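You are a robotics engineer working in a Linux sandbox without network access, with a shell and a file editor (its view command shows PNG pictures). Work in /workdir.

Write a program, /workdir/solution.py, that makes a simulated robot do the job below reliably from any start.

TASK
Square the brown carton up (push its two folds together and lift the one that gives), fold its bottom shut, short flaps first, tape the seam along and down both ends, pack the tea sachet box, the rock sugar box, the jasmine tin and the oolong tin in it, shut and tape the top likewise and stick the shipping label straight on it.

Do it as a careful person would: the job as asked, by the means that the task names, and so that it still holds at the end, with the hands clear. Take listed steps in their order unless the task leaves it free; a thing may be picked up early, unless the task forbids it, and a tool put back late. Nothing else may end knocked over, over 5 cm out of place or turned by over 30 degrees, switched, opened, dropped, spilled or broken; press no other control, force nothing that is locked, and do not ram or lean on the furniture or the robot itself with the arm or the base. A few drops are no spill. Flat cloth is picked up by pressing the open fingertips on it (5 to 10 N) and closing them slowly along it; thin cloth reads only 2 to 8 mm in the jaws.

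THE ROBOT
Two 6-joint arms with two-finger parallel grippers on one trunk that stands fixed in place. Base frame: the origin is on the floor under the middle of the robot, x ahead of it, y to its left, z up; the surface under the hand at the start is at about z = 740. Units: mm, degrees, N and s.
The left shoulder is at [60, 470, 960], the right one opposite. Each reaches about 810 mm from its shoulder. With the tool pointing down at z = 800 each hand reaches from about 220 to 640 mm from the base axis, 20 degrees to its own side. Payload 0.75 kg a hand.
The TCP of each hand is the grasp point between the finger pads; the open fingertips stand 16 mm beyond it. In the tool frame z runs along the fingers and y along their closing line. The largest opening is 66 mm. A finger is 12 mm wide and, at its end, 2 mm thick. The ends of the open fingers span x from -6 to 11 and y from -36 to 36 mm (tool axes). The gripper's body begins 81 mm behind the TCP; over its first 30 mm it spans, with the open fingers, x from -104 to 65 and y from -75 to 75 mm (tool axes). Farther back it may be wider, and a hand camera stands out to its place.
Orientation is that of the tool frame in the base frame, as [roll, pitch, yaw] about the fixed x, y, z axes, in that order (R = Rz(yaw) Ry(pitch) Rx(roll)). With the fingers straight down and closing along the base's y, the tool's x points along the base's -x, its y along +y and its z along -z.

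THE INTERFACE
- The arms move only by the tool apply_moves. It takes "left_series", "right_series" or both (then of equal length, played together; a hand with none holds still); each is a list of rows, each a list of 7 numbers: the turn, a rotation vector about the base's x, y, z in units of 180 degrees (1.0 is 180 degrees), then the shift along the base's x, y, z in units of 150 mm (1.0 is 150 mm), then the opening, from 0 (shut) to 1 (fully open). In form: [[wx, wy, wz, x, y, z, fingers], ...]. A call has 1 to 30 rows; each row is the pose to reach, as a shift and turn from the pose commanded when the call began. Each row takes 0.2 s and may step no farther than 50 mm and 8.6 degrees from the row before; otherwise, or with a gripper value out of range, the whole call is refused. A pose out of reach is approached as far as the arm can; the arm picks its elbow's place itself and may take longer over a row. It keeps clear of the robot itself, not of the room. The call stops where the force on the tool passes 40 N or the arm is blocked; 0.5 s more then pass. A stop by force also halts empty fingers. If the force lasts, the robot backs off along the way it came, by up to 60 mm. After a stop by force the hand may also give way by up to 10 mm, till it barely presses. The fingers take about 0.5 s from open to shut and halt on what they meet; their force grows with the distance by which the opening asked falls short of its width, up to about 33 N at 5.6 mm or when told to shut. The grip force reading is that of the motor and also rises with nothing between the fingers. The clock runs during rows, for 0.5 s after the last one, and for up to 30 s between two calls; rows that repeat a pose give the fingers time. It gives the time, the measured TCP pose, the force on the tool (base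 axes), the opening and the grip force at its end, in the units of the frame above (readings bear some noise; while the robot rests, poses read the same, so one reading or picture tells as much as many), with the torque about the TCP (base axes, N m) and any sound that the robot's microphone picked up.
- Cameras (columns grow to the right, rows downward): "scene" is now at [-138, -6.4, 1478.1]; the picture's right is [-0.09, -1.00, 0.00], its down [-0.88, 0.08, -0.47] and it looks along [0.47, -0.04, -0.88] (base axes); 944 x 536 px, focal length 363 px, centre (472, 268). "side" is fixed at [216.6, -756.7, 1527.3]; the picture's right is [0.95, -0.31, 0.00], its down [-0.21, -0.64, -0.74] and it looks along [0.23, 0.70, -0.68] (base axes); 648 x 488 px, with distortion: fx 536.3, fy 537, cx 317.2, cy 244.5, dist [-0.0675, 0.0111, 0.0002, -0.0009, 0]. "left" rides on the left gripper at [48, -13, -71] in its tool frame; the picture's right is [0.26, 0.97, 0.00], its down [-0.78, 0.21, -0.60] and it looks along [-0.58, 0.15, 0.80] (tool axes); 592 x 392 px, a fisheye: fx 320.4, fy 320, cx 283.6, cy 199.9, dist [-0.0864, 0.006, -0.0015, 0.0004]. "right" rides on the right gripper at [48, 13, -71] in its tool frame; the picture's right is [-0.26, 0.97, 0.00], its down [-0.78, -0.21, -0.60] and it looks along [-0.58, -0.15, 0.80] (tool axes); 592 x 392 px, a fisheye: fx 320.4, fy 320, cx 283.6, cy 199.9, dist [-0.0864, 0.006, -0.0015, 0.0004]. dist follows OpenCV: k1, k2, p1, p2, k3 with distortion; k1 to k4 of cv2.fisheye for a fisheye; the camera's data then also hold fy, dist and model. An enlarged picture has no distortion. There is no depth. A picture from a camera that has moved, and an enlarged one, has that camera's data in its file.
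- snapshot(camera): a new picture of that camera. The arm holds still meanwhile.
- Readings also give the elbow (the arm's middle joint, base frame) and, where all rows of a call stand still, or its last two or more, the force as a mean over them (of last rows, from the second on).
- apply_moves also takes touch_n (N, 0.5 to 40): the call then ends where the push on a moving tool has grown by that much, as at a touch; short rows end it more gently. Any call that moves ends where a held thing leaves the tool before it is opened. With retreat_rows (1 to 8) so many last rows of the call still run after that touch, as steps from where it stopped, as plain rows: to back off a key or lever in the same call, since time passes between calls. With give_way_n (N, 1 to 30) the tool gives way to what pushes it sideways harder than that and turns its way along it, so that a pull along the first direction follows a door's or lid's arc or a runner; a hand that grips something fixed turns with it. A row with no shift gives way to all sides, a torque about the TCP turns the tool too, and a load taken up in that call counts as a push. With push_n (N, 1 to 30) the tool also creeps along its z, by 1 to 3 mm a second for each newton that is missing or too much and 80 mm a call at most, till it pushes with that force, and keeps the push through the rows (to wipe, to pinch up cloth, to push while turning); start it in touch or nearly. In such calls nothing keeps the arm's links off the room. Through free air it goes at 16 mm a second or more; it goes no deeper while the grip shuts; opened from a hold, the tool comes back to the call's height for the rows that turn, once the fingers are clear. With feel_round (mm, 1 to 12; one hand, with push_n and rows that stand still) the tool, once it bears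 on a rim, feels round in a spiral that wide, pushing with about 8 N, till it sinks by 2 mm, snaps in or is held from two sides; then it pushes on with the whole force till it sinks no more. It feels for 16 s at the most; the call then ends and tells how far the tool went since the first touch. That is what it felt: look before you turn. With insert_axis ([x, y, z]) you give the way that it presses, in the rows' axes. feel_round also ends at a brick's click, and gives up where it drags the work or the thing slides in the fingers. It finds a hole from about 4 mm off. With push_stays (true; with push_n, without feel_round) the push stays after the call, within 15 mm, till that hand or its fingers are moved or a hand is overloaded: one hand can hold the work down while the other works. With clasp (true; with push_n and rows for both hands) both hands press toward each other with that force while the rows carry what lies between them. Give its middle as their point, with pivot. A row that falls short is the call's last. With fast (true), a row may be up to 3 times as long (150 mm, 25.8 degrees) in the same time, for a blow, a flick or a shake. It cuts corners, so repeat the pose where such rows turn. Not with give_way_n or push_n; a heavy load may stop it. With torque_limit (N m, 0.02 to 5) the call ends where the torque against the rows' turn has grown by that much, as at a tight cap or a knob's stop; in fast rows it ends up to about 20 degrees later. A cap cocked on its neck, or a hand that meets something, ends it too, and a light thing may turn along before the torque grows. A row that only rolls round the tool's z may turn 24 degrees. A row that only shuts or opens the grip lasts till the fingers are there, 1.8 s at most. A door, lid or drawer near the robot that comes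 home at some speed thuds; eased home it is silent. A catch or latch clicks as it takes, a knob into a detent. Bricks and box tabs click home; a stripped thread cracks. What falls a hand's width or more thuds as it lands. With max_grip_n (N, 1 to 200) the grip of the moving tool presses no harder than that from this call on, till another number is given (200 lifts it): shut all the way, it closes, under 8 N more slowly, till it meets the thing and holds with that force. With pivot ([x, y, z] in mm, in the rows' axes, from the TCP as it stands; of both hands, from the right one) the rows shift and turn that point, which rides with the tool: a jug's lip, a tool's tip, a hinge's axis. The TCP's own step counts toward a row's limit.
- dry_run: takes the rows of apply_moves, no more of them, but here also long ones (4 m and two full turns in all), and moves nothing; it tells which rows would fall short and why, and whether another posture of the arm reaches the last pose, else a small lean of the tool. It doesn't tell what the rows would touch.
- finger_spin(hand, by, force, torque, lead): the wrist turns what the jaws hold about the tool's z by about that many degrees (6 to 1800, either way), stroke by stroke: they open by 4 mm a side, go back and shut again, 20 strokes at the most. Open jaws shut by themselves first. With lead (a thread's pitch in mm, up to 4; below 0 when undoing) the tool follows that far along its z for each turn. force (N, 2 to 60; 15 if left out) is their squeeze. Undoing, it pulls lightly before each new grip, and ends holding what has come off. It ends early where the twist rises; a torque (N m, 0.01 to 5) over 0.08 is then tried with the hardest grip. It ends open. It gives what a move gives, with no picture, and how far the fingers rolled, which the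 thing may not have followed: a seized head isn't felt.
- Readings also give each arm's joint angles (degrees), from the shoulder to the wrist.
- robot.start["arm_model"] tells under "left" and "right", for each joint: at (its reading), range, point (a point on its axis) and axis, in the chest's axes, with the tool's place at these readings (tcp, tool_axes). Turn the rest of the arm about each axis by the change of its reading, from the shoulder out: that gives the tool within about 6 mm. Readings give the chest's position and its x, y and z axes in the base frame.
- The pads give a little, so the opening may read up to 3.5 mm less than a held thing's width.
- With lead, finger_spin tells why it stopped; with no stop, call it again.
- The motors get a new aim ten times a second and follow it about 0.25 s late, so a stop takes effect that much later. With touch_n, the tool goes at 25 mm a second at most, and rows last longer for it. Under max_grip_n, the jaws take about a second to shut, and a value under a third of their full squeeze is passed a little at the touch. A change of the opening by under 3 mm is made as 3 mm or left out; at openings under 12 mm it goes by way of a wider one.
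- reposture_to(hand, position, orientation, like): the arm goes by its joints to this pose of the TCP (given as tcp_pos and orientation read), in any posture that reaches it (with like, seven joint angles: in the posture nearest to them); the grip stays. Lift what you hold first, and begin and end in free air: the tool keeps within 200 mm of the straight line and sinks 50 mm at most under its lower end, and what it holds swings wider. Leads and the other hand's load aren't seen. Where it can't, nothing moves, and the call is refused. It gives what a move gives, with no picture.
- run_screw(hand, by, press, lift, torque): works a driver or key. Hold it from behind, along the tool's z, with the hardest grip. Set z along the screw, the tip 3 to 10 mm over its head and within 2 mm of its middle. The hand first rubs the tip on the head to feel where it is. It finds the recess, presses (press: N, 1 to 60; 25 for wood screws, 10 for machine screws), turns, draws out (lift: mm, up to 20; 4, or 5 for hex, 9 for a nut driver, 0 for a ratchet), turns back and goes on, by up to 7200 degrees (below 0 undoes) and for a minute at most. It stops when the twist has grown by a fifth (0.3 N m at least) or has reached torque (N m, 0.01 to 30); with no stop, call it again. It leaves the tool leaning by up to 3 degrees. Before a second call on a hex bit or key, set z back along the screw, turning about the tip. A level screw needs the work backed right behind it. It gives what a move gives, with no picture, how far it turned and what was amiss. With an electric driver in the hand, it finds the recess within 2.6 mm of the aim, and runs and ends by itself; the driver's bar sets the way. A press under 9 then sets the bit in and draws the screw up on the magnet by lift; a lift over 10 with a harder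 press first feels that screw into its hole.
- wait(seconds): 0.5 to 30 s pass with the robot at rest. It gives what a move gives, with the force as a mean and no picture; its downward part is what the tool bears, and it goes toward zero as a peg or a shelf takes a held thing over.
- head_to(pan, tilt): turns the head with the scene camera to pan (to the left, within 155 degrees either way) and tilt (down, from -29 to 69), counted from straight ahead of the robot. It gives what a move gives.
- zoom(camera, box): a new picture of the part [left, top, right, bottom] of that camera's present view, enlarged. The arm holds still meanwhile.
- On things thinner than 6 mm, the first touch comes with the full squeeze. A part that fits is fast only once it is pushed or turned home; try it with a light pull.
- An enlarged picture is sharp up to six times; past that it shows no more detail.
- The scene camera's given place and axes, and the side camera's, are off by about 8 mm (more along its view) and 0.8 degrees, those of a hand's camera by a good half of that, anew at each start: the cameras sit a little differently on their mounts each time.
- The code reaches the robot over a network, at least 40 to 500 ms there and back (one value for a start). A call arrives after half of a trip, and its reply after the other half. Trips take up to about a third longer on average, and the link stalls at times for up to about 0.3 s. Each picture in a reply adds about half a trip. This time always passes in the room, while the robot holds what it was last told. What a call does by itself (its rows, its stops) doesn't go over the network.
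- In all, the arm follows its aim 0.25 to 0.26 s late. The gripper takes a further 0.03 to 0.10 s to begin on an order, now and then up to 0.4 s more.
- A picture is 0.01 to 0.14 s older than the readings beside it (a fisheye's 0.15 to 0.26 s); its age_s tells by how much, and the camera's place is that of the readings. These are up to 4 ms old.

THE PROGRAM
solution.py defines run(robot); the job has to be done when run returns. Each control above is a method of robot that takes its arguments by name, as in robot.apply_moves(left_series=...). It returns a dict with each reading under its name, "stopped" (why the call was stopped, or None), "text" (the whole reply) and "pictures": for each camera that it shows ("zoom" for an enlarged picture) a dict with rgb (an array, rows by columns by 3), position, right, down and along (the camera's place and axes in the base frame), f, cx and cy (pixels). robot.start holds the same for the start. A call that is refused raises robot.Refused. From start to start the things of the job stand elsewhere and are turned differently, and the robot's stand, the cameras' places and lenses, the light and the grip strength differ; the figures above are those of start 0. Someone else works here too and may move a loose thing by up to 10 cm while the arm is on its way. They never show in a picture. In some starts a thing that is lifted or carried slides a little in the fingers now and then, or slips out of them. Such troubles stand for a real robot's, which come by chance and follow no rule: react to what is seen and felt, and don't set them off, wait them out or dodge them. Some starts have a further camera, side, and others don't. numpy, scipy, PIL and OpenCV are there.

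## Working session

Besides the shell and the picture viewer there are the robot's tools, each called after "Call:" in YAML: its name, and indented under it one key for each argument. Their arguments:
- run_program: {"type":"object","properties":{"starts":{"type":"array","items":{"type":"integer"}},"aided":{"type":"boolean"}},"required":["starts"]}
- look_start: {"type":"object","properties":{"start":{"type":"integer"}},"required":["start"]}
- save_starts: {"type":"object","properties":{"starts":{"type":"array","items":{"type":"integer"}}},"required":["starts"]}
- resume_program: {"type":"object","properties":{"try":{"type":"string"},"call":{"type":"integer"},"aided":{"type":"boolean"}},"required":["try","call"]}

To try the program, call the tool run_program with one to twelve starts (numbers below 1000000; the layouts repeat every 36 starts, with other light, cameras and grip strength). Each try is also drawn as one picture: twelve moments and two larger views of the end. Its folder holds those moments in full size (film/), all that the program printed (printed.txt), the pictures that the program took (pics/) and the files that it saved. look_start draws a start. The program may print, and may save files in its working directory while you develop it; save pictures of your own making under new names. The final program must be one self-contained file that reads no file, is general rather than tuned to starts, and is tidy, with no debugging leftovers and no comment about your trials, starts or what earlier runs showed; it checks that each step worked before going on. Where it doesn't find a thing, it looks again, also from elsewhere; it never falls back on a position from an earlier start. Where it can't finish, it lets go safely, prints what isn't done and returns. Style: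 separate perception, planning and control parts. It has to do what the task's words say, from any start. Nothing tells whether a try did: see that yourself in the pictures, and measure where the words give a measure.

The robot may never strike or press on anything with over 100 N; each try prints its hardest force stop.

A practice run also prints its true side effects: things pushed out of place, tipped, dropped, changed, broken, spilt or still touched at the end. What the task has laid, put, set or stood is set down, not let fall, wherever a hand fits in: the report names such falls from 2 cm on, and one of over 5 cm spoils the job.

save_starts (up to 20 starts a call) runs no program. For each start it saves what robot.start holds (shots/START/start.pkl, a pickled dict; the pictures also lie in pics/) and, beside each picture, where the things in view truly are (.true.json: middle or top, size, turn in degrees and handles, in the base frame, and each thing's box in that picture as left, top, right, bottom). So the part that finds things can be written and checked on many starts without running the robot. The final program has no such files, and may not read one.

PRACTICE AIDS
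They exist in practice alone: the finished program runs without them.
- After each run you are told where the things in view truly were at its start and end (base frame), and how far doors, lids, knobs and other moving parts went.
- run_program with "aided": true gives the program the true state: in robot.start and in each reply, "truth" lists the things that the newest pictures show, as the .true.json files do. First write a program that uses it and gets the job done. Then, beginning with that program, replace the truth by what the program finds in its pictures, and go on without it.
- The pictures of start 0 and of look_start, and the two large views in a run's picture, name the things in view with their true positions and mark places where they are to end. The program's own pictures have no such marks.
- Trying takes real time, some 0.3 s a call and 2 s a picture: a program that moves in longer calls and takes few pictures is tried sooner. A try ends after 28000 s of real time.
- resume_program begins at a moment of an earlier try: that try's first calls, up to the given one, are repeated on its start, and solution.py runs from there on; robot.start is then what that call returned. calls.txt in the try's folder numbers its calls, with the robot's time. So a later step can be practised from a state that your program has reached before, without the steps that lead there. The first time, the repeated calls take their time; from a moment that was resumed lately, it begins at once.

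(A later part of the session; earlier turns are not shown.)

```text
truly, parts that move: brown carton back bottom flap turns from 90 (shut) to 0 (open) degrees: 0 at the start, -1.4 to 90.5 on the way, 90 at the end; brown carton front bottom flap turns from 90 (shut) to 0 (open) degrees: 0 at the start, 0 to 90.4 on the way, 90 at the end; brown carton back wall turns from 90 (shut) to 0 (open) degrees: 178 at the start, 45 to 178 on the way, 91.4 at the end; brown carton left wall turns from 90 (shut) to 0 (open) degrees: 2 at the start, 2 to 135 on the way, 88.6 at the end; brown carton left bottom flap turns from 90 (shut) to 0 (open) degrees: 0 at the start, 0 to 155.6 on the way, 89.7 at the end; brown carton left top flap turns from 90 (shut) to 0 (open) degrees: 0 at the start, -0.3 to 118.5 on the way, 90 at the end; brown carton front top flap turns from 90 (shut) to 0 (open) degrees: 0 at the start, -42.8 to 90.3 on the way, 90.1 at the end; brown carton back top flap turns from 90 (shut) to 0 (open) degrees: 0 at the start, -43.7 to 90.3 on the way, 90.3 at the end

start 35: the program ran to its end; ended at 2766 s after 1022 calls; force stops 4, the hardest at 47 N; side effects: none; picture: runs/100_start35/film.png
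truly, at the start (base frame, mm): brown carton middle [336.0, 74.0, 742.0], turned -109.0 degrees; tea sachet box middle [529.0, 123.0, 761.0], turned -59.0 degrees; brown carton inside top [293.0, 88.0, 818.0], turned -109.0 degrees; rock sugar box middle [515.0, 330.0, 758.0], turned -100.0 degrees; jasmine tin middle [296.0, 281.0, 761.0], turned -36.0 degrees; oolong tin middle [374.0, 459.0, 761.0], turned 113.0 degrees; shipping label middle [555.0, -220.0, 815.0], turned -105.0 degrees; brown carton back wall middle [288.0, -68.0, 751.0], turned to 178.0 degrees (shut 90.0, open 0.0); brown carton back bottom flap middle [204.0, -40.0, 751.0], turned to 0.0 degrees (shut 90.0, open 0.0); brown carton back top flap middle [372.0, -96.0, 751.0], turned to 0.0 degrees (shut 90.0, open 0.0); brown carton left wall middle [347.0, 107.0, 748.0], turned to 2.0 degrees (shut 90.0, open 0.0); brown carton front bottom flap middle [251.0, 102.0, 742.0], turned to 0.0 degrees (shut 90.0, open 0.0); brown carton front top flap middle [420.0, 46.0, 742.0], turned to 0.0 degrees (shut 90.0, open 0.0); brown carton left bottom flap middle [266.0, 134.0, 748.0], turned to 0.0 degrees (shut 90.0, open 0.0); brown carton left top flap middle [427.0, 80.0, 748.0], turned to 0.0 degrees (shut 90.0, open 0.0); leaflet middle [746.0, 211.0, 873.0], turned -91.0 degrees
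truly, at the end (base frame, mm): brown carton middle [386.0, 108.0, 792.0], turned -31.0 degrees; tea sachet box middle [417.0, 0.0, 768.0], turned 64.0 degrees; rock sugar box middle [283.0, 82.0, 765.0], turned 58.0 degrees; jasmine tin middle [338.0, 9.0, 764.0], turned -65.0 degrees; oolong tin middle [362.0, 68.0, 764.0], turned -82.0 degrees; shipping label middle [555.0, -220.0, 815.0], turned -105.0 degrees; brown carton right top flap middle [412.0, 2.0, 839.0], turned to 89.8 degrees (shut 90.0, open 0.0); brown carton right wall middle [445.0, -16.0, 792.0], turned to 88.1 degrees (shut 90.0, open 0.0); brown carton back top flap middle [331.0, 6.0, 843.0], turned to 89.9 degrees (shut 90.0, open 0.0); brown carton back wall middle [312.0, -27.0, 792.0], turned to 91.9 degrees (shut 90.0, open 0.0); brown carton front top flap middle [367.0, 75.0, 843.0], turned to 90.1 degrees (shut 90.0, open 0.0); brown carton back bottom flap middle [331.0, 6.0, 742.0], turned to 90.0 degrees (shut 90.0, open 0.0); brown carton left top flap middle [286.0, 79.0, 839.0], turned to 89.8 degrees (shut 90.0, open 0.0); label feeder middle [580.0, -227.0, 777.0], turned -105.0 degrees; brown carton front bottom flap middle [367.0, 75.0, 742.0], turned to 90.0 degrees (shut 90.0, open 0.0); brown carton left bottom flap middle [286.0, 79.0, 745.0], turned to 89.7 degrees (shut 90.0, open 0.0)
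truly, parts that move: brown carton back wall turns from 90 (shut) to 0 (open) degrees: 178 at the start, 45 to 178 on the way, 91.9 at the end; brown carton back bottom flap turns from 90 (shut) to 0 (open) degrees: 0 at the start, -2.1 to 90.4 on the way, 90 at the end; brown carton back top flap turns from 90 (shut) to 0 (open) degrees: 0 at the start, -46.8 to 90.3 on the way, 89.9 at the end; brown carton left wall turns from 90 (shut) to 0 (open) degrees: 2 at the start, 2 to 135 on the way, 88.1 at the end; brown carton front bottom flap turns from 90 (shut) to 0 (open) degrees: 0 at the start, -1.5 to 90.4 on the way, 90 at the end; brown carton front top flap turns from 90 (shut) to 0 (open) degrees: 0 at the start, -43.6 to 90.3 on the way, 90.1 at the end; brown carton left bottom flap turns from 90 (shut) to 0 (open) degrees: 0 at the start, -1.5 to 156.1 on the way, 89.7 at the end; brown carton left top flap turns from 90 (shut) to 0 (open) degrees: 0 at the start, -0.2 to 118 on the way, 89.8 at the end

start 14: the program ran to its end; ended at 3192 s after 1247 calls; force stops 0; side effects: none; picture: runs/100_start14/film.png
truly, at the start (base frame, mm): brown carton middle [468.0, -59.0, 742.0], turned -96.0 degrees; tea sachet box middle [484.0, 163.0, 761.0], turned -175.0 degrees; brown carton inside top [424.0, -54.0, 818.0], turned -96.0 degrees; rock sugar box middle [622.0, 177.0, 758.0], turned 69.0 degrees; jasmine tin middle [313.0, 100.0, 761.0], turned -32.0 degrees; oolong tin middle [384.0, 345.0, 761.0], turned 77.0 degrees; shipping label middle [667.0, -346.0, 815.0], turned -97.0 degrees; brown carton back bottom flap middle [363.0, -198.0, 751.0], turned to 0.0 degrees (shut 90.0, open 0.0); brown carton front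 bottom flap middle [380.0, -49.0, 742.0], turned to 0.0 degrees (shut 90.0, open 0.0); brown carton left bottom flap middle [387.0, -15.0, 748.0], turned to 0.0 degrees (shut 90.0, open 0.0); brown carton back wall middle [451.0, -208.0, 751.0], turned to 178.0 degrees (shut 90.0, open 0.0); brown carton left wall middle [472.0, -24.0, 748.0], turned to 2.0 degrees (shut 90.0, open 0.0); brown carton back top flap middle [539.0, -218.0, 751.0], turned to 0.0 degrees (shut 90.0, open 0.0); brown carton left top flap middle [556.0, -34.0, 748.0], turned to 0.0 degrees (shut 90.0, open 0.0); brown carton front top flap middle [556.0, -69.0, 742.0], turned to 0.0 degrees (shut 90.0, open 0.0)
truly, at the end (base frame, mm): brown carton middle [388.0, 49.0, 792.0], turned -36.0 degrees; tea sachet box middle [410.0, -64.0, 768.0], turned 58.0 degrees; brown carton inside top [343.0, -14.0, 748.0], turned -36.0 degrees; rock sugar box middle [283.0, 29.0, 765.0], turned -128.0 degrees; jasmine tin middle [334.0, -46.0, 764.0], turned -79.0 degrees; oolong tin middle [357.0, 7.0, 764.0], turned -144.0 degrees; shipping label middle [316.0, -43.0, 845.0], turned 56.0 degrees; red tape gun middle [444.0, -565.0, 769.0], turned -11.0 degrees
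truly, parts that move: brown carton back bottom flap turns from 90 (shut) to 0 (open) degrees: 0 at the start, -1.4 to 90.4 on the way, 90 at the end; brown carton front bottom flap turns from 90 (shut) to 0 (open) degrees: 0 at the start, 0 to 90.4 on the way, 90 at the end; brown carton left bottom flap turns from 90 (shut) to 0 (open) degrees: 0 at the start, -1.2 to 157.9 on the way, 89.7 at the end; brown carton back wall turns from 90 (shut) to 0 (open) degrees: 178 at the start, 45 to 178 on the way, 92.6 at the end; brown carton left wall turns from 90 (shut) to 0 (open) degrees: 2 at the start, 2 to 135 on the way, 87.4 at the end; brown carton back top flap turns from 90 (shut) to 0 (open) degrees: 0 at the start, -44.1 to 90.3 on the way, 90.3 at the end; brown carton left top flap turns from 90 (shut) to 0 (open) degrees: 0 at the start, -0.4 to 116.7 on the way, 90 at the end; brown carton front top flap turns from 90 (shut) to 0 (open) degrees: 0 at the start, -44 to 90.3 on the way, 90.1 at the end
```

```bash
cd /workdir; grep -E "TROUBLE|GAVE|Error|thud|crack|NONE|push h|slant" runs/100_start*/log.txt | sed 's/runs.100_//; s/.log.txt//; s/persist:[0-9]* //' | cut -c1-190
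```

```text
start1:  [233] push h5.8 OK
start1:  [360] TROUBLE stopped in row 23 (right hand): the held thing left the tool; the commanded pose is now the measured @ tape:2684 take_gun:2620
start1:  [374] see tape gun NONE 0.20/115 n1 
start1:  [378] see tape gun NONE 0.21/130 n3 
start1:  [381] see tape gun NONE 0.21/130 n4 
start1:  [385] see tape gun NONE 0.21/130 n4 
start1:  [390] see tape gun NONE 0.21/130 n4 
start1:  [396] see tape gun NONE 0.24/285 n4 
start1:  [400] see tape gun NONE 0.20/130 n4 
start1:  [405] see tape gun NONE 0.21/130 n4 
start1:  [408] TROUBLE the tape gun is not to be found @ tape:2684 take_gun:2607 locate:2090
start1:  [418] see tape gun NONE 0.19/105 n1 
start1:  [422] see tape gun NONE 0.23/135 n3 
start1:  [425] see tape gun NONE 0.23/135 n4 
start1:  [429] see tape gun NONE 0.23/135 n4 
start1:  [434] see tape gun NONE 0.23/135 n4 
start1:  [440] see tape gun NONE 0.23/270 n4 
start1:  [444] see tape gun NONE 0.22/135 n4 
start1:  [449] see tape gun NONE 0.23/135 n4 
start1:  [452] TROUBLE the tape gun is not to be found @ tape:2684 take_gun:2607 locate:2090
start1:  [462] see tape gun NONE 0.21/120 n1 
start1:  [467] see tape gun NONE 0.25/150 n3 
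start1:  [470] see tape gun NONE 0.25/150 n4 
start1:  [474] see tape gun NONE 0.21/150 n4 
start1:  [479] see tape gun NONE 0.25/150 n4 
start1:  [485] see tape gun NONE 0.22/255 n4 
start1:  [489] see tape gun NONE 0.23/145 n4 
start1:  [494] see tape gun NONE 0.25/150 n4 
start1:  [497] TROUBLE the tape gun is not to be found @ tape:2684 take_gun:2607 locate:2090
start1:GAVE UP tape the bottom the tape gun is not to be found
start14:  [83] see label fee NONE 0.30/195 n3 
start14:  [87] see label fee NONE 0.19/110 n3 
start14:  [90] see label fee NONE 0.19/110 n4 
start14:  [94] see label fee NONE 0.34/105 n4 
start14:  [99] see label fee NONE 0.19/110 n4 
start14:  [103] see label fee NONE 0.00/0 n4 
start14:  [109] see label fee NONE 0.20/200 n4 
start14:  [113] see label fee NONE 0.19/110 n4 
start14:  [118] see label fee NONE 0.22/115 n4 
start14:  [122] see label fee NONE 0.00/0 n4 
start14:  [125] TROUBLE the label feeder is not to be found @ survey:2051 locate:2090
start14:  [392] push h5.8 OK
start14:  [539] slant 150
start14:  [589] TROUBLE the tape does not stick @ tape:2696 run_tape:2717 start_tape:3028 start_tape:2750
start14:  [658] slant 150
start14:  [1097] slant 150
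start18:  [228] push h5.8 OK
start18:  [404] slant 150
start18:  [426] TROUBLE the tape gun is off its track @ tape:2696 run_tape:2720 roll:2669
start18:  [497] slant 150
start18:  [512] TROUBLE the tape gun is off its track @ tape:2696 run_tape:2717 start_tape:3028 start_tape:2746 roll_up:2760 roll:2669
start18:  [584] slant 150
start18:  [597] TROUBLE the tape gun is off its track @ tape:2696 run_tape:2717 start_tape:3028 start_tape:2746 roll_up:2760 roll:2669
start18:  [669] slant 150
start18:  [688] TROUBLE the tape gun is off its track @ tape:2696 run_tape:2720 roll:2669
start18:GAVE UP tape the bottom the tape gun is off its track
start20:  [224] push h5.8 OK
start20:  [400] slant 150
start20:  [450] TROUBLE the tape does not stick @ tape:2696 run_tape:2717 start_tape:3028 start_tape:2750
start20:  [518] slant 150
start20:   !! [780] heard: thud
start20:  [780] TROUBLE stopped in row 23 (left hand): the held thing left the tool; the commanded pose is now the measured  @ pack:2547 put_in:2566 begin:2017 travel:2004
start20:  [794] see rock suga NONE 0.00/0 n3 
start20:  [795] see rock suga NONE 0.00/0 n1 
start20:  [798] see rock suga NONE 0.00/0 n3 
start20:  [805] see rock suga NONE 0.00/0 n3 
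start20:  [806] see rock suga NONE 0.00/0 n1 
start20:  [810] see rock suga NONE 0.00/0 n3 
start20:  [817] see rock suga NONE 0.00/0 n3 
start20:  [818] see rock suga NONE 0.00/0 n1 
start20:  [821] see rock suga NONE 0.00/0 n3 
start20:  [828] see rock suga NONE 0.00/0 n3 
start20:  [829] see rock suga NONE 0.00/0 n1 
start20:  [833] see rock suga NONE 0.00/0 n3 
start20:  [840] see rock suga NONE 0.00/0 n3 
start20:  [841] see rock suga NONE 0.00/0 n1 
start20:  [844] see rock suga NONE 0.00/0 n3 
start20:  [851] see rock suga NONE 0.00/0 n3 
start20:  [852] see rock suga NONE 0.00/0 n1 
start20:  [855] see rock suga NONE 0.00/0 n3 
start20:  [862] see rock suga NONE 0.00/0 n3 
start20:  [863] see rock suga NONE 0.00/0 n1 
start20:  [867] see rock suga NONE 0.00/0 n3 
start20:  [874] see rock suga NONE 0.00/0 n3 
start20:  [875] see rock suga NONE 0.00/0 n1 
start20:  [878] see rock suga NONE 0.00/0 n3 
start20:  [885] see rock suga NONE 0.00/0 n3 
start20:  [886] see rock suga NONE 0.00/0 n1 
start20:  [890] see rock suga NONE 0.00/0 n3 
start20:  [897] see rock suga NONE 0.00/0 n3 
start20:  [898] see rock suga NONE 0.00/0 n1 
start20:  [901] see rock suga NONE 0.00/0 n3 
start20:  [908] see rock suga NONE 0.00/0 n3 
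start20:  [909] see rock suga NONE 0.00/0 n1 
start20:  [913] see rock suga NONE 0.00/0 n3 
start20:  [920] see rock suga NONE 0.00/0 n3 
start20:  [921] see rock suga NONE 0.00/0 n1 
start20:  [925] see rock suga NONE 0.00/0 n3 
start20:  [932] see rock suga NONE 0.00/0 n3 
start20:  [933] see rock suga NONE 0.00/0 n1 
start20:  [937] see rock suga NONE 0.00/0 n3 
start20:  [944] see rock suga NONE 0.00/0 n3 
start20:  [945] see rock suga NONE 0.00/0 n1 
start20:  [948] see rock suga NONE 0.00/0 n3 
start20:  [951] TROUBLE the goods are still in the way @ pack:2541 clear_table:2277
start20:  [962] see rock suga NONE 0.00/0 n3 
start20:  [963] see rock suga NONE 0.00/0 n1 
start20:  [966] see rock suga NONE 0.00/0 n3 
start20:  [973] see rock suga NONE 0.00/0 n3 
start20:  [974] see rock suga NONE 0.00/0 n1 
start20:  [977] see rock suga NONE 0.00/0 n3 
start20:  [984] see rock suga NONE 0.00/0 n3 
start20:  [985] see rock suga NONE 0.00/0 n1 
start20:  [989] see rock suga NONE 0.00/0 n3 
start20:  [996] see rock suga NONE 0.00/0 n3 
start20:  [997] see rock suga NONE 0.00/0 n1 
start20:  [1001] see rock suga NONE 0.00/0 n3 
start20:  [1008] see rock suga NONE 0.00/0 n3 
start20:  [1009] see rock suga NONE 0.00/0 n1 
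start20:  [1013] see rock suga NONE 0.00/0 n3 
start20:  [1020] see rock suga NONE 0.00/0 n3 
start20:  [1021] see rock suga NONE 0.00/0 n1 
start20:  [1024] see rock suga NONE 0.00/0 n3 
start20:  [1031] see rock suga NONE 0.00/0 n3 
start20:  [1032] see rock suga NONE 0.00/0 n1 
start20:  [1036] see rock suga NONE 0.00/0 n3 
start20:  [1043] see rock suga NONE 0.00/0 n3 
start20:  [1044] see rock suga NONE 0.00/0 n1 
start20:  [1047] see rock suga NONE 0.00/0 n3 
start20:  [1054] see rock suga NONE 0.00/0 n3 
start20:  [1055] see rock suga NONE 0.00/0 n1 
start20:  [1059] see rock suga NONE 0.00/0 n3 
start20:  [1066] see rock suga NONE 0.00/0 n3 
start20:  [1067] see rock suga NONE 0.00/0 n1 
start20:  [1070] see rock suga NONE 0.00/0 n3 
start20:  [1077] see rock suga NONE 0.00/0 n3 
start20:  [1078] see rock suga NONE 0.00/0 n1 
start20:  [1082] see rock suga NONE 0.00/0 n3 
start20:  [1089] see rock suga NONE 0.00/0 n3 
start20:  [1090] see rock suga NONE 0.00/0 n1 
start20:  [1093] see rock suga NONE 0.00/0 n3 
start20:  [1100] see rock suga NONE 0.00/0 n3 
start20:  [1101] see rock suga NONE 0.00/0 n1 
start20:  [1105] see rock suga NONE 0.00/0 n3 
start20:  [1112] see rock suga NONE 0.00/0 n3 
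start20:  [1113] see rock suga NONE 0.00/0 n1 
start20:  [1117] see rock suga NONE 0.00/0 n3 
start20:  [1120] TROUBLE the goods are still in the way @ pack:2541 clear_table:2277
start20:  [1132] see rock suga NONE 0.00/0 n3 
start20:  [1133] see rock suga NONE 0.00/0 n1 
start20:  [1136] see rock suga NONE 0.00/0 n3 
start20:  [1143] see rock suga NONE 0.00/0 n3 
start20:  [1144] see rock suga NONE 0.00/0 n1 
start20:  [1147] see rock suga NONE 0.00/0 n3 
start20:  [1154] see rock suga NONE 0.00/0 n3 
start20:  [1155] see rock suga NONE 0.00/0 n1 
start20:  [1159] see rock suga NONE 0.00/0 n3 
start20:  [1166] see rock suga NONE 0.00/0 n3 
start20:  [1167] see rock suga NONE 0.00/0 n1 
start20:  [1170] see rock suga NONE 0.00/0 n3 
start20:  [1177] see rock suga NONE 0.00/0 n3 
start20:  [1178] see rock suga NONE 0.00/0 n1 
start20:  [1181] see rock suga NONE 0.00/0 n3 
start20:  [1188] see rock suga NONE 0.00/0 n3 
start20:  [1189] see rock suga NONE 0.00/0 n1 
start20:  [1192] see rock suga NONE 0.00/0 n3 
start20:  [1199] see rock suga NONE 0.00/0 n3 
start20:  [1200] see rock suga NONE 0.00/0 n1 
start20:  [1204] see rock suga NONE 0.00/0 n3 
start20:  [1211] see rock suga NONE 0.00/0 n3 
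start20:  [1212] see rock suga NONE 0.00/0 n1 
start20:  [1216] see rock suga NONE 0.00/0 n3 
start20:  [1223] see rock suga NONE 0.00/0 n3 
start20:  [1224] see rock suga NONE 0.00/0 n1 
start20:  [1227] see rock suga NONE 0.00/0 n3 
start20:  [1234] see rock suga NONE 0.00/0 n3 
start20:  [1235] see rock suga NONE 0.00/0 n1 
start20:  [1238] see rock suga NONE 0.00/0 n3 
start20:  [1245] see rock suga NONE 0.00/0 n3 
start20:  [1246] see rock suga NONE 0.00/0 n1 
start20:  [1250] see rock suga NONE 0.00/0 n3 
start20:  [1257] see rock suga NONE 0.00/0 n3 
start20:  [1258] see rock suga NONE 0.00/0 n1 
start20:  [1262] see rock suga NONE 0.00/0 n3 
start20:  [1269] see rock suga NONE 0.00/0 n3 
start20:  [1270] see rock suga NONE 0.00/0 n1 
start20:  [1273] see rock suga NONE 0.00/0 n3 
start20:  [1280] see rock suga NONE 0.00/0 n3 
start20:  [1281] see rock suga NONE 0.00/0 n1 
start20:  [1284] see rock suga NONE 0.00/0 n3 
start20:  [1287] TROUBLE the goods are still in the way @ pack:2541 clear_table:2277
start20:GAVE UP pack the goods the goods are still in the way
start22:  [199] push h5.8 OK
start22:  [348] slant 150
start22:  [799] slant 150
start22:  [829] TROUBLE the tape gun is off its track @ tape:2696 run_tape:2720 roll:2669
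start22:  [877] TROUBLE stopped in row 1 (right hand): the force on the tool passed its limit at 40 N (the readings are from @ tape:2684 take_gun:2617
start22:  [926] slant 150
start22:  [955] TROUBLE the tape gun is off its track @ tape:2696 run_tape:2720 roll:2669
start22:  [1025] slant 150
start22:  [1048] TROUBLE the tape gun is off its track @ tape:2696 run_tape:2720 roll:2669
start22:GAVE UP tape the top the tape gun is off its track
start23:  [206] push h5.8 OK
start23:  [355] slant 150
start23:  [779] TROUBLE a hand was held back @ tape:2683 bring_carton:2412 slide_box:2448 check_arrival:2206
start23:  [807] TROUBLE a hand was held back @ tape:2683 bring_carton:2412 slide_box:2448 check_arrival:2206
start23:  [835] TROUBLE a hand was held back @ tape:2683 bring_carton:2412 slide_box:2448 check_arrival:2206
start23:  [911] slant 150
start23:  [1012] TROUBLE stopped in row 2 (right hand): the force on the tool passed its limit at 56 N (the readings are from @ label:2786 take_label:2809
start26:  [185] push h5.8 OK
start26:  [328] slant 150
start26:  [371] TROUBLE the tape does not stick @ tape:2696 run_tape:2717 start_tape:3028 start_tape:2750
start26:  [435] slant 150
start26:  [868] TROUBLE a hand was held back @ tape:2683 bring_carton:2412 slide_box:2448 check_arrival:2206
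start26:  [896] TROUBLE a hand was held back @ tape:2683 bring_carton:2412 slide_box:2448 check_arrival:2206
start26:  [924] TROUBLE a hand was held back @ tape:2683 bring_carton:2412 slide_box:2448 check_arrival:2206
start26:  [952] TROUBLE a hand was held back @ tape:2683 bring_carton:2412 slide_box:2448 check_arrival:2206
start26:GAVE UP tape the top a hand was held back
start3:  [175] push h5.8 OK
start3:  [194] TROUBLE there is no room for the arms @ stand_up:2363 approach:2108
start3:  [209] TROUBLE there is no room for the arms @ stand_up:2363 approach:2108
start3:  [222] TROUBLE there is no room for the arms @ stand_up:2363 approach:2108
start3:  [235] TROUBLE there is no room for the arms @ stand_up:2363 approach:2108
start3:GAVE UP stand it bottom up there is no room for the arms
start30:  [270] push h5.8 OK
start30:  [445] slant 142
start30:  [676] TROUBLE the tea sachet box does not stay in its place @ pack:2547 put_in:2562 approach:2115
start30:  [718] see tea sache NONE 0.24/145 n2 
start30:  [724] TROUBLE the tea sachet box does not stay in its place @ pack:2547 put_in:2562 approach:2115
start30:  [1009] slant 125
start30:  [1042] TROUBLE stopped in row 2 (right hand): the arm was blocked (hand on the robot's body); the commanded pose is @ tape:2696 run_tape:2727 roll:2661
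start30:GAVE UP tape the top stopped in row 5 (right hand): the arm was blocked (hand on the robot's body); the commanded pose is now the measured one
start34:  [229] push h5.8 OK
start34:  [262] TROUBLE the right arm cannot reach [385.  82. 905.] @ square_up:2291 raise_fold:2351
start34:  [295] TROUBLE the right arm cannot reach [386.  81. 906.] @ square_up:2291 raise_fold:2351
start34:  [308] see tea sache NONE 0.19/35 n3 
start34:  [329] TROUBLE the right arm cannot reach [386.  81. 906.] @ square_up:2291 raise_fold:2351
start34:  [362] TROUBLE the right arm cannot reach [385.  81. 905.] @ square_up:2291 raise_fold:2351
start34:GAVE UP square the carton up the right arm cannot reach [385.  81. 905.]
start35:  [207] push h5.8 OK
start35:  [388] slant 134
start35:  [837] slant 142
start35:  [934] TROUBLE stopped in row 3 (right hand): the force on the tool passed its limit at 46 N (the readings are from @ label:2786 take_label:2808
start35:  [979] TROUBLE stopped in row 3 (right hand): the force on the tool passed its limit at 47 N (the readings are from @ label:2786 take_label:2808
start35:  [998] TROUBLE stopped in row 3 (right hand): the force on the tool passed its limit at 44 N (the readings are from @ label:2786 take_label:2808
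start35:  [1017] TROUBLE stopped in row 3 (right hand): the force on the tool passed its limit at 42 N (the readings are from @ label:2786 take_label:2808
start35:GAVE UP stick the label on stopped in row 3 (right hand): the force on the tool passed its limit at 42 N (the readings are from after the stop); the commanded pose is now the measure
start4:  [214] push h5.8 OK
start4:  [365] slant 150
start4:  [560] TROUBLE a long flap is not bent out @ splay:2525
start4:  [594] TROUBLE a long flap is not bent out @ splay:2525
start4:  [643] TROUBLE a long flap is not bent out @ splay:2525
start4:  [677] TROUBLE a long flap is not bent out @ splay:2525
start4:GAVE UP open its top wide a long flap is not bent out
```

```bash
cd /workdir; grep -E "gauge" runs/100_start18/log.txt | head -8 | cut -c1-150; head -24 runs/100_start18/roll.txt | cut -c1-150; echo; sed -n '/== 9/,$p' runs/100_start22/log.txt | grep gauge | head -5| cut -c1-150; grep -E "\[8[0-2][0-9]\]" runs/100_start22/roll.txt | cut -c1-150
```

```text
  [386] gauge p(-6,-0,-10) turn(-3,6,0) 0.57/570 true roller err(8,-6,1) turn(-3,-1,0)
  [408] gauge p(-5,-0,-9) turn(-2,3,1) 0.66/780 true roller err(-1,-10,-4) turn(-3,1,-0)
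  [423] gauge p(-3,0,-12) turn(-3,4,1) 0.63/580 true roller err(5,-12,8) turn(-0,-1,-1)
  [433] gauge p(-5,1,-11) turn(-3,2,2) 0.64/550 true roller err(7,-11,8) turn(1,-1,-1)
  [479] gauge p(-4,-0,-9) turn(-0,4,0) 0.61/565 true roller err(8,-4,1) turn(-6,-1,1)
  [501] gauge p(-3,-0,-9) turn(-2,3,1) 0.58/695 true roller err(-2,-8,-5) turn(-5,1,0)
  [519] gauge p(-5,-1,-9) turn(-0,2,-0) 0.62/735 true roller err(-3,-7,-2) turn(-5,0,1)
  [566] gauge p(-3,-0,-10) turn(-3,5,0) 0.61/610 true roller err(7,-5,4) turn(-2,-1,1)
 0  [412] roll at(-119,1,-53) miss(-7,-0,1) ff6 F(-7,4,-7) w19.8 TRUE (-126,-3,-62) g149 ax 3,2
 0  [413] roll at(-118,0,-53) miss(-3,-0,1) ff6 F(-11,3,-7) w19.8 TRUE (-127,-3,-62) g149 ax 2,2
 0  [414] roll at(-117,-1,-50) miss(-1,1,7) ff6 F(-9,3,-8) w19.8 TRUE (-127,-2,-60) g148 ax 1,1
 0  [415] roll at(-117,1,-44) miss(-1,-1,1) ff6 F(-10,4,-8) w19.8 TRUE (-126,-1,-53) g148 ax 1,1
rip 1  [416] roll at(-117,1,-33) miss(-0,-1,2) ff6 F(-11,5,-9) w19.8 TRUE (-126,-1,-42) g148 ax 1,1
rip rip 2  [417] roll at(-117,-0,-20) miss(-1,0,1) ff6 F(-10,4,-8) w19.8 TRUE (-127,-1,-31) g147 ax 1,1
rip rip 3  [418] roll at(-116,-0,4) miss(-1,0,1) ff6 F(-6,-1,-8) w19.8 TRUE (-126,-1,-6) g147 ax 1,1
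rip rip 3  [420] swin at(-98,1,22) miss(-2,-1,0) ff0 F(-1,5,-5) w19.8 TRUE (-111,4,16) g90 ax 0,-1
rip rip 4  [424] roll at(-110,-6,3) miss(10,5,9) ff7 F(-4,1,-0) w19.8 TRUE (-124,1,-1) g87 ax 0,-2
rip rip 4  [425] roll at(-111,-5,-9) miss(11,4,15) ff7 F(-5,0,-1) w19.8 TRUE (-128,0,-13) g86 ax 0,-3
rip rip 5  [426] roll at(-107,-3,-20) miss(7,3,15) ff7 F(-7,1,-2) w20.2 TRUE (-126,2,-25) g84 ax 1,-3
 0  [505] roll at(-116,1,-53) miss(-10,-0,1) ff6 F(-6,4,-7) w20.2 TRUE (-125,2,-58) g150 ax 5,4
 0  [506] roll at(-115,-0,-52) miss(-4,0,0) ff6 F(-9,4,-8) w20.2 TRUE (-126,0,-60) g149 ax 4,4
 0  [507] roll at(-114,-0,-48) miss(-2,1,5) ff6 F(-10,3,-8) w20.5 TRUE (-126,-0,-57) g148 ax 4,4
rip 1  [508] roll at(-114,-0,-33) miss(-1,0,2) ff6 F(-10,3,-8) w20.5 TRUE (-125,0,-42) g148 ax 4,4
rip rip 2  [509] roll at(-113,-0,-22) miss(-1,0,3) ff6 F(-9,2,-8) w20.5 TRUE (-126,2,-34) g147 ax 4,3
rip rip 3  [510] roll at(-102,2,24) miss(-11,-2,-11) ff6 F(-1,-1,-5) w20.5 TRUE (-115,5,11) g149 ax 4,4
rip rip 3  [511] roll at(-98,2,22) miss(-10,-1,-10) ff6 F(-5,3,-2) w19.8 TRUE (-108,5,15) g151 ax 3,4
rip rip 3  [512] roll at(-97,2,22) miss(-10,-1,-10) ff6 F(-5,4,-2) w19.8 TRUE (-108,6,15) g151 ax 3,4
 0  [590] roll at(-117,1,-56) miss(-9,-0,4) ff6 F(-6,5,-7) w19.8 TRUE (-125,9,-64) g150 ax 3,4
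 0  [591] roll at(-116,0,-55) miss(-4,0,3) ff6 F(-9,3,-8) w19.8 TRUE (-126,7,-66) g148 ax 3,4
 0  [592] roll at(-115,-0,-47) miss(-1,0,4) ff6 F(-9,4,-8) w19.8 TRUE (-125,6,-56) g148 ax 3,4
rip 1  [593] roll at(-115,-0,-35) miss(-1,0,4) ff6 F(-10,3,-8) w19.8 TRUE (-125,5,-45) g148 ax 3,4
rip rip 2  [594] roll at(-115,-1,-22) miss(-1,1,3) ff6 F(-10,2,-8) w19.8 TRUE (-125,7,-32) g148 ax 2,3

  [782] gauge p(-6,-2,-9) turn(-3,3,-1) 0.53/515 true roller err(8,2,1) turn(-5,-0,3)
  [803] gauge p(-4,-1,-9) turn(-5,3,0) 0.71/765 true roller err(0,-6,4) turn(-2,0,0)
  [826] gauge p(-1,-3,-7) turn(-3,-4,-3) 0.61/490 true roller err(6,-6,5) turn(-2,0,-1)
  [836] gauge p(3,-1,2) turn(-3,-15,-1) 0.58/450 true roller err(4,0,4) turn(0,1,2)
  [909] gauge p(-5,-2,-9) turn(-3,3,-2) 0.56/540 true roller err(7,1,0) turn(-5,0,3)
snap rip 3  [807] roll at(-124,-0,-51) miss(-1,0,-1) ff6 F(-10,2,1) w19.6 TRUE (-129,-2,-54) g149 ax 4,0
snap rip 3  [808] roll at(-123,-2,-50) miss(-1,2,7) ff6 F(-12,3,-2) w19.7 TRUE (-128,-2,-55) g149 ax 3,-1
snap rip 3  [809] roll at(-123,-2,-50) miss(-1,2,7) ff6 F(-12,2,-3) w19.7 TRUE (-128,-2,-55) g148 ax 3,-1
snap rip 3  [810] roll at(-121,-2,-49) miss(-2,2,6) ff6 F(-11,2,-6) w20.1 TRUE (-129,-2,-60) g146 ax 3,-2
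snap rip 3  [811] roll at(-116,-4,-42) miss(-5,4,11) ff6 F(-9,2,-8) w21.1 TRUE (-128,-0,-62) g142 ax 2,-3
snap rip 3  [812] roll at(-112,-2,-36) miss(-6,2,5) ff6 F(-8,2,-7) w22.0 TRUE (-128,1,-63) g139 ax 3,-3
rip rip 4  [813] roll at(-108,-0,-30) miss(-6,0,-1) ff6 F(-9,2,-7) w23.1 TRUE (-128,6,-67) g136 ax 2,-3
rip rip 4  [814] roll at(-103,-1,-23) miss(-6,1,4) ff6 F(-9,3,-8) w24.0 TRUE (-128,6,-66) g134 ax 1,-4
rip rip 4  [815] roll at(-102,-0,-21) miss(-6,0,2) ff6 F(-9,3,-7) w24.2 TRUE (-128,4,-65) g133 ax 2,-4
snap rip 7  [816] roll at(-97,-2,26) miss(-11,2,5) ff6 F(-7,2,-8) w25.2 TRUE (-128,3,-25) g131 ax 2,-5
snap rip 7  [817] roll at(-97,-2,28) miss(-11,2,3) ff6 F(-7,-0,-9) w25.2 TRUE (-128,3,-24) g131 ax 2,-5
snap rip 7  [818] roll at(-97,-1,30) miss(-11,1,1) ff6 F(-6,0,-9) w25.2 TRUE (-128,5,-22) g131 ax 2,-5
rip rip 8  [819] roll at(-97,1,37) miss(-11,-1,1) ff6 F(-6,0,-7) w25.2 TRUE (-129,6,-16) g131 ax 2,-5
rip rip 8  [820] roll at(-96,2,39) miss(-11,-2,-1) ff6 F(-7,2,-7) w25.2 TRUE (-128,7,-13) g131 ax 2,-5
rip rip 8  [821] roll at(-96,1,40) miss(-11,-1,-2) ff6 F(-8,4,-8) w25.2 TRUE (-128,8,-12) g131 ax 2,-5
rip rip 8  [823] swin at(-109,-1,2) miss(9,1,20) ff0 F(-4,4,-6) w20.1 TRUE (-128,26,-8) g83 ax 2,3
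rip rip 8  [827] roll at(-110,-13,-27) miss(10,13,39) ff7 F(-4,1,-7) w21.0 TRUE (-128,3,-36) g82 ax 4,-3
rip rip 9  [828] roll at(-108,-1,-37) miss(8,1,31) ff7 F(-4,-0,-2) w21.2 TRUE (-126,14,-45) g82 ax 2,-2
rip rip 9  [829] roll at(-104,-2,-38) miss(4,2,32) ff7 F(-4,-3,-2) w21.6 TRUE (-129,15,-47) g80 ax 2,-2
```

```bash
cd /workdir; for s in 14 20 26; do echo "== $s"; grep -E "gauge" runs/100_start$s/log.txt | sed -n 2,4p | cut -c1-150; head -26 runs/100_start$s/roll.txt | cut -c1-120; done
```

```text
== 14
  [543] gauge p(-2,-1,0) turn(-3,-2,0) 0.59/675 true roller err(-1,-1,1) turn(-2,-0,0)
  [556] gauge p(0,-3,-1) turn(-4,0,-3) 0.45/530 true roller err(-0,-31,15) turn(1,-4,-8)
  [571] gauge p(2,-5,0) turn(-4,-1,-5) 0.51/585 true roller err(-2,-32,16) turn(2,-4,-8)
 0  [547] roll at(-123,-0,-55) miss(-3,0,3) ff6 F(-9,4,-7) w22.0 TRUE (-125,4,-61) g148 ax -0,1
 0  [548] roll at(-120,0,-48) miss(-4,0,5) ff6 F(-9,5,-8) w22.4 TRUE (-126,5,-62) g145 ax -1,0
 0  [549] roll at(-114,-0,-35) miss(-7,1,4) ff6 F(-8,4,-8) w23.4 TRUE (-125,2,-59) g141 ax 0,-0
 0  [550] roll at(-112,0,-31) miss(-4,-0,-0) ff6 F(-8,4,-8) w23.8 TRUE (-126,3,-60) g140 ax 0,0
 0  [551] roll at(-108,-1,-20) miss(-5,1,1) ff6 F(-7,4,-8) w24.3 TRUE (-126,3,-57) g137 ax 0,0
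rip 1  [552] roll at(-106,0,19) miss(-4,0,2) ff6 F(-5,-1,-9) w24.7 TRUE (-125,6,-21) g136 ax -1,-0
rip 1  [553] swin at(-151,1,-45) miss(1,-1,-3) ff0 F(3,-4,-2) w24.7 TRUE (-169,9,-86) g137 ax -2,1
snap 1  [558] roll at(-111,-0,-54) miss(-14,1,2) ff8 F(-6,4,-6) w24.5 TRUE (-125,14,-82) g141 ax -2,2
snap 1  [559] roll at(-110,-0,-54) miss(-5,1,2) ff8 F(-9,4,-7) w24.5 TRUE (-127,13,-84) g139 ax -3,2
snap 1  [560] roll at(-107,0,-48) miss(-5,0,5) ff8 F(-8,5,-8) w25.3 TRUE (-126,14,-82) g138 ax -4,1
snap 1  [561] roll at(-101,-0,-35) miss(-7,1,4) ff8 F(-10,5,-8) w26.4 TRUE (-126,13,-79) g134 ax -4,1
snap 1  [562] roll at(-101,-1,-34) miss(-6,1,3) ff8 F(-8,4,-8) w26.2 TRUE (-127,13,-79) g133 ax -4,1
snap 1  [563] roll at(-101,-2,-33) miss(-7,2,2) ff8 F(-7,1,-8) w26.2 TRUE (-126,13,-77) g134 ax -4,1
snap 1  [564] roll at(-101,-1,-20) miss(-6,1,1) ff8 F(-6,1,-8) w26.2 TRUE (-125,12,-65) g134 ax -3,1
snap rip 2  [565] roll at(-101,3,34) miss(-7,-2,-3) ff8 F(-6,1,-7) w26.4 TRUE (-126,17,-10) g134 ax -4,1
snap rip 2  [566] roll at(-101,3,36) miss(-7,-2,-4) ff8 F(-6,4,-8) w26.4 TRUE (-125,18,-7) g135 ax -4,1
snap rip 2  [567] roll at(-101,2,36) miss(-7,-1,-5) ff8 F(-9,5,-6) w26.4 TRUE (-125,15,-7) g135 ax -3,2
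snap rip 2  [568] swin at(-150,-1,-43) miss(-0,1,-5) ff0 F(3,-4,-2) w25.3 TRUE (-167,19,-79) g139 ax -6,2
 0  [575] roll at(-119,-1,-57) miss(-7,2,5) ff10 F(-11,4,-6) w23.8 TRUE (-126,18,-72) g145 ax -5,1
 0  [576] roll at(-114,-0,-54) miss(-7,1,2) ff10 F(-10,3,-6) w24.9 TRUE (-126,15,-78) g142 ax -3,2
 0  [577] roll at(-109,-0,-53) miss(-7,1,1) ff10 F(-11,5,-6) w25.6 TRUE (-126,13,-85) g139 ax -3,2
 0  [578] roll at(-107,-1,-49) miss(-4,1,6) ff10 F(-10,5,-7) w26.0 TRUE (-126,14,-84) g137 ax -4,1
 0  [579] roll at(-104,-0,-45) miss(-4,1,2) ff10 F(-11,4,-6) w26.6 TRUE (-126,14,-84) g136 ax -4,1
 0  [580] roll at(-99,-1,-37) miss(-8,2,6) ff10 F(-10,4,-8) w27.6 TRUE (-125,12,-83) g133 ax -3,1
 0  [581] roll at(-99,-1,-36) miss(-9,2,5) ff10 F(-9,2,-8) w27.7 TRUE (-125,12,-83) g133 ax -3,1
 0  [582] roll at(-98,-2,-34) miss(-9,2,3) ff10 F(-8,2,-7) w27.7 TRUE (-126,12,-84) g132 ax -3,1
== 20
  [404] gauge p(2,-1,-1) turn(-6,-1,1) 0.67/790 true roller err(0,-3,-1) turn(-0,0,-0)
  [417] gauge p(2,-3,-2) turn(-4,0,-2) 0.56/655 true roller err(4,-32,11) turn(-1,-4,-9)
  [433] gauge p(2,-6,-2) turn(-3,-1,-5) 0.52/610 true roller err(2,-37,15) turn(-0,-4,-10)
 0  [408] roll at(-122,-2,-53) miss(-4,2,1) ff7 F(-9,4,-6) w21.8 TRUE (-125,2,-61) g148 ax -0,-0
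 0  [409] roll at(-120,-1,-49) miss(-3,1,6) ff7 F(-9,4,-7) w22.1 TRUE (-125,2,-61) g146 ax -0,-0
 0  [410] roll at(-115,-0,-35) miss(-6,1,4) ff7 F(-7,4,-6) w22.9 TRUE (-125,3,-59) g142 ax -0,-1
 0  [411] roll at(-114,1,-32) miss(-3,-0,1) ff7 F(-9,3,-8) w23.1 TRUE (-126,5,-59) g141 ax -1,-1
 0  [412] roll at(-110,-2,-20) miss(-5,2,1) ff7 F(-8,1,-7) w23.8 TRUE (-125,4,-53) g139 ax -1,-1
rip 1  [413] roll at(-107,0,15) miss(-4,0,3) ff7 F(-4,1,-8) w24.2 TRUE (-125,5,-22) g137 ax -1,-1
rip 1  [414] swin at(-150,1,-47) miss(0,-1,-1) ff0 F(3,-4,-2) w24.2 TRUE (-167,7,-86) g138 ax -2,-0
 0  [420] roll at(-113,1,-56) miss(-13,-0,4) ff8 F(-6,4,-6) w24.2 TRUE (-126,14,-87) g141 ax -2,2
 0  [421] roll at(-112,0,-57) miss(-5,0,5) ff8 F(-11,4,-6) w24.2 TRUE (-125,12,-87) g140 ax -2,3
 0  [422] roll at(-109,-0,-53) miss(-4,1,1) ff8 F(-11,4,-7) w24.8 TRUE (-125,12,-87) g138 ax -2,3
 0  [423] roll at(-107,-1,-48) miss(-4,2,5) ff8 F(-11,4,-7) w25.2 TRUE (-126,11,-88) g136 ax -2,2
 0  [424] roll at(-103,-1,-36) miss(-5,1,5) ff8 F(-9,4,-8) w25.9 TRUE (-124,13,-80) g135 ax -3,1
 0  [425] roll at(-102,-2,-34) miss(-6,2,3) ff8 F(-7,2,-7) w26.0 TRUE (-126,12,-82) g133 ax -3,1
 0  [426] roll at(-101,-2,-20) miss(-6,2,1) ff8 F(-6,-0,-8) w26.1 TRUE (-126,11,-68) g134 ax -2,1
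 0  [427] roll at(-101,2,31) miss(-7,-2,1) ff8 F(-6,-0,-7) w26.3 TRUE (-125,17,-16) g133 ax -3,1
 0  [428] roll at(-101,2,32) miss(-7,-2,-0) ff8 F(-7,1,-8) w26.3 TRUE (-125,18,-16) g133 ax -3,1
 0  [429] roll at(-101,2,32) miss(-7,-2,-1) ff8 F(-6,2,-8) w26.3 TRUE (-125,18,-15) g133 ax -3,1
 0  [430] swin at(-150,-0,-48) miss(0,0,0) ff0 F(3,-3,-2) w25.7 TRUE (-170,17,-93) g137 ax -5,2
 0  [435] roll at(-110,-3,-60) miss(-15,4,8) ff10 F(-8,5,-6) w25.7 TRUE (-125,13,-94) g140 ax -3,1
 0  [436] roll at(-107,-1,-57) miss(-8,2,5) ff10 F(-11,4,-7) w26.0 TRUE (-125,12,-94) g138 ax -2,2
 0  [437] roll at(-105,-1,-52) miss(-5,1,0) ff10 F(-13,3,-7) w26.7 TRUE (-125,13,-94) g136 ax -2,2
 0  [438] roll at(-102,-2,-47) miss(-6,2,4) ff10 F(-12,5,-8) w27.2 TRUE (-124,11,-92) g135 ax -2,1
 0  [439] roll at(-101,-1,-47) miss(-6,2,4) ff10 F(-11,4,-7) w27.2 TRUE (-126,11,-94) g134 ax -2,1
 0  [440] roll at(-101,-2,-46) miss(-7,2,3) ff10 F(-9,-0,-7) w27.4 TRUE (-126,13,-93) g134 ax -3,0
 0  [441] roll at(-98,-2,-35) miss(-9,3,4) ff10 F(-7,-1,-8) w27.9 TRUE (-126,10,-86) g132 ax -3,0
 0  [442] roll at(-98,-0,-33) miss(-9,1,2) ff10 F(-7,-2,-8) w27.9 TRUE (-125,12,-84) g133 ax -2,-0
== 26
  [332] gauge p(-2,-1,-0) turn(-5,-2,1) 0.67/770 true roller err(2,-5,1) turn(-2,-0,-1)
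  [346] gauge p(-1,-2,-3) turn(-3,1,-1) 0.55/645 true roller err(4,-22,10) turn(-2,-3,-6)
  [359] gauge p(-0,-6,-5) turn(-5,3,-5) 0.67/790 true roller err(2,-6,3) turn(0,-0,-1)
 0  [336] roll at(-122,-1,-51) miss(-3,1,-1) ff6 F(-9,3,-7) w21.8 TRUE (-124,4,-60) g148 ax 0,1
 0  [337] roll at(-121,-2,-47) miss(-3,2,4) ff6 F(-8,4,-7) w22.1 TRUE (-124,5,-61) g146 ax 0,1
 0  [338] roll at(-116,-2,-36) miss(-5,2,5) ff6 F(-6,2,-8) w22.8 TRUE (-124,6,-60) g143 ax -0,-0
 0  [339] roll at(-114,-2,-33) miss(-3,2,2) ff6 F(-6,1,-6) w23.1 TRUE (-125,4,-61) g141 ax 1,-0
 0  [340] roll at(-110,-3,-23) miss(-6,3,4) ff6 F(-6,-0,-8) w23.8 TRUE (-124,5,-60) g138 ax -0,-1
 0  [341] roll at(-108,-0,-20) miss(-3,1,1) ff6 F(-6,-1,-8) w24.1 TRUE (-124,6,-58) g137 ax -0,-1
rip 1  [342] roll at(-105,3,21) miss(-4,-3,0) ff6 F(-6,-1,-8) w24.5 TRUE (-125,11,-22) g135 ax -0,-1
rip 1  [343] swin at(-154,7,-38) miss(4,-7,-10) ff0 F(1,-3,2) w23.5 TRUE (-163,13,-66) g142 ax -1,1
 0  [350] roll at(-122,-1,-56) miss(-3,2,4) ff8 F(-9,3,-6) w22.1 TRUE (-125,3,-65) g148 ax 2,3
 0  [351] roll at(-119,-2,-46) miss(-5,2,3) ff8 F(-9,3,-8) w22.8 TRUE (-124,3,-64) g144 ax 1,2
 0  [352] roll at(-114,-1,-34) miss(-6,1,3) ff8 F(-7,3,-8) w23.8 TRUE (-125,3,-63) g141 ax 2,1
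 0  [353] roll at(-110,-0,-22) miss(-6,1,3) ff8 F(-8,2,-8) w24.5 TRUE (-124,6,-57) g139 ax 1,0
rip 1  [354] roll at(-107,-1,15) miss(-5,1,3) ff8 F(-6,-1,-9) w25.2 TRUE (-124,8,-25) g136 ax -0,-0
rip 1  [355] roll at(-104,0,21) miss(-4,0,2) ff8 F(-7,1,-8) w25.5 TRUE (-124,8,-22) g135 ax -0,-0
rip 1  [356] swin at(-151,1,-43) miss(1,-1,-5) ff0 F(2,-4,1) w23.1 TRUE (-155,-1,-63) g145 ax 2,1
 0  [363] roll at(-122,-1,-56) miss(-3,1,4) ff10 F(-11,2,-6) w23.1 TRUE (-125,3,-65) g148 ax 0,-1
 0  [364] roll at(-119,0,-48) miss(-4,0,5) ff10 F(-10,4,-7) w23.8 TRUE (-124,2,-63) g145 ax 0,-2
 0  [365] roll at(-113,-1,-36) miss(-7,1,5) ff10 F(-9,4,-8) w24.8 TRUE (-124,2,-63) g141 ax 0,-3
 0  [366] roll at(-111,-1,-32) miss(-4,1,1) ff10 F(-10,5,-6) w25.5 TRUE (-124,4,-62) g140 ax -1,-3
 0  [367] roll at(-106,-0,-23) miss(-6,1,4) ff10 F(-9,2,-8) w26.5 TRUE (-125,4,-62) g136 ax -1,-4
 0  [368] roll at(-105,0,-21) miss(-3,-0,2) ff10 F(-10,3,-8) w26.5 TRUE (-124,4,-61) g136 ax -1,-4
rip 1  [369] roll at(-102,-3,21) miss(-5,3,4) ff10 F(-8,1,-9) w27.2 TRUE (-125,1,-24) g134 ax -1,-4
rip 1  [370] roll at(-102,-1,24) miss(-6,1,1) ff10 F(-7,-1,-8) w27.2 TRUE (-124,2,-19) g134 ax -0,-4
rip rip 2  [371] swin at(-151,6,-45) miss(1,-6,-3) ff0 F(0,-3,1) w23.8 TRUE (-153,5,-58) g147 ax 0,-2
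 0  [442] roll at(-124,-0,-52) miss(-2,0,-0) ff7 F(-8,3,-6) w21.8 TRUE (-125,1,-58) g148 ax 1,3
 0  [443] roll at(-122,-2,-48) miss(-2,2,5) ff7 F(-8,4,-8) w21.8 TRUE (-124,0,-59) g146 ax 2,3
```

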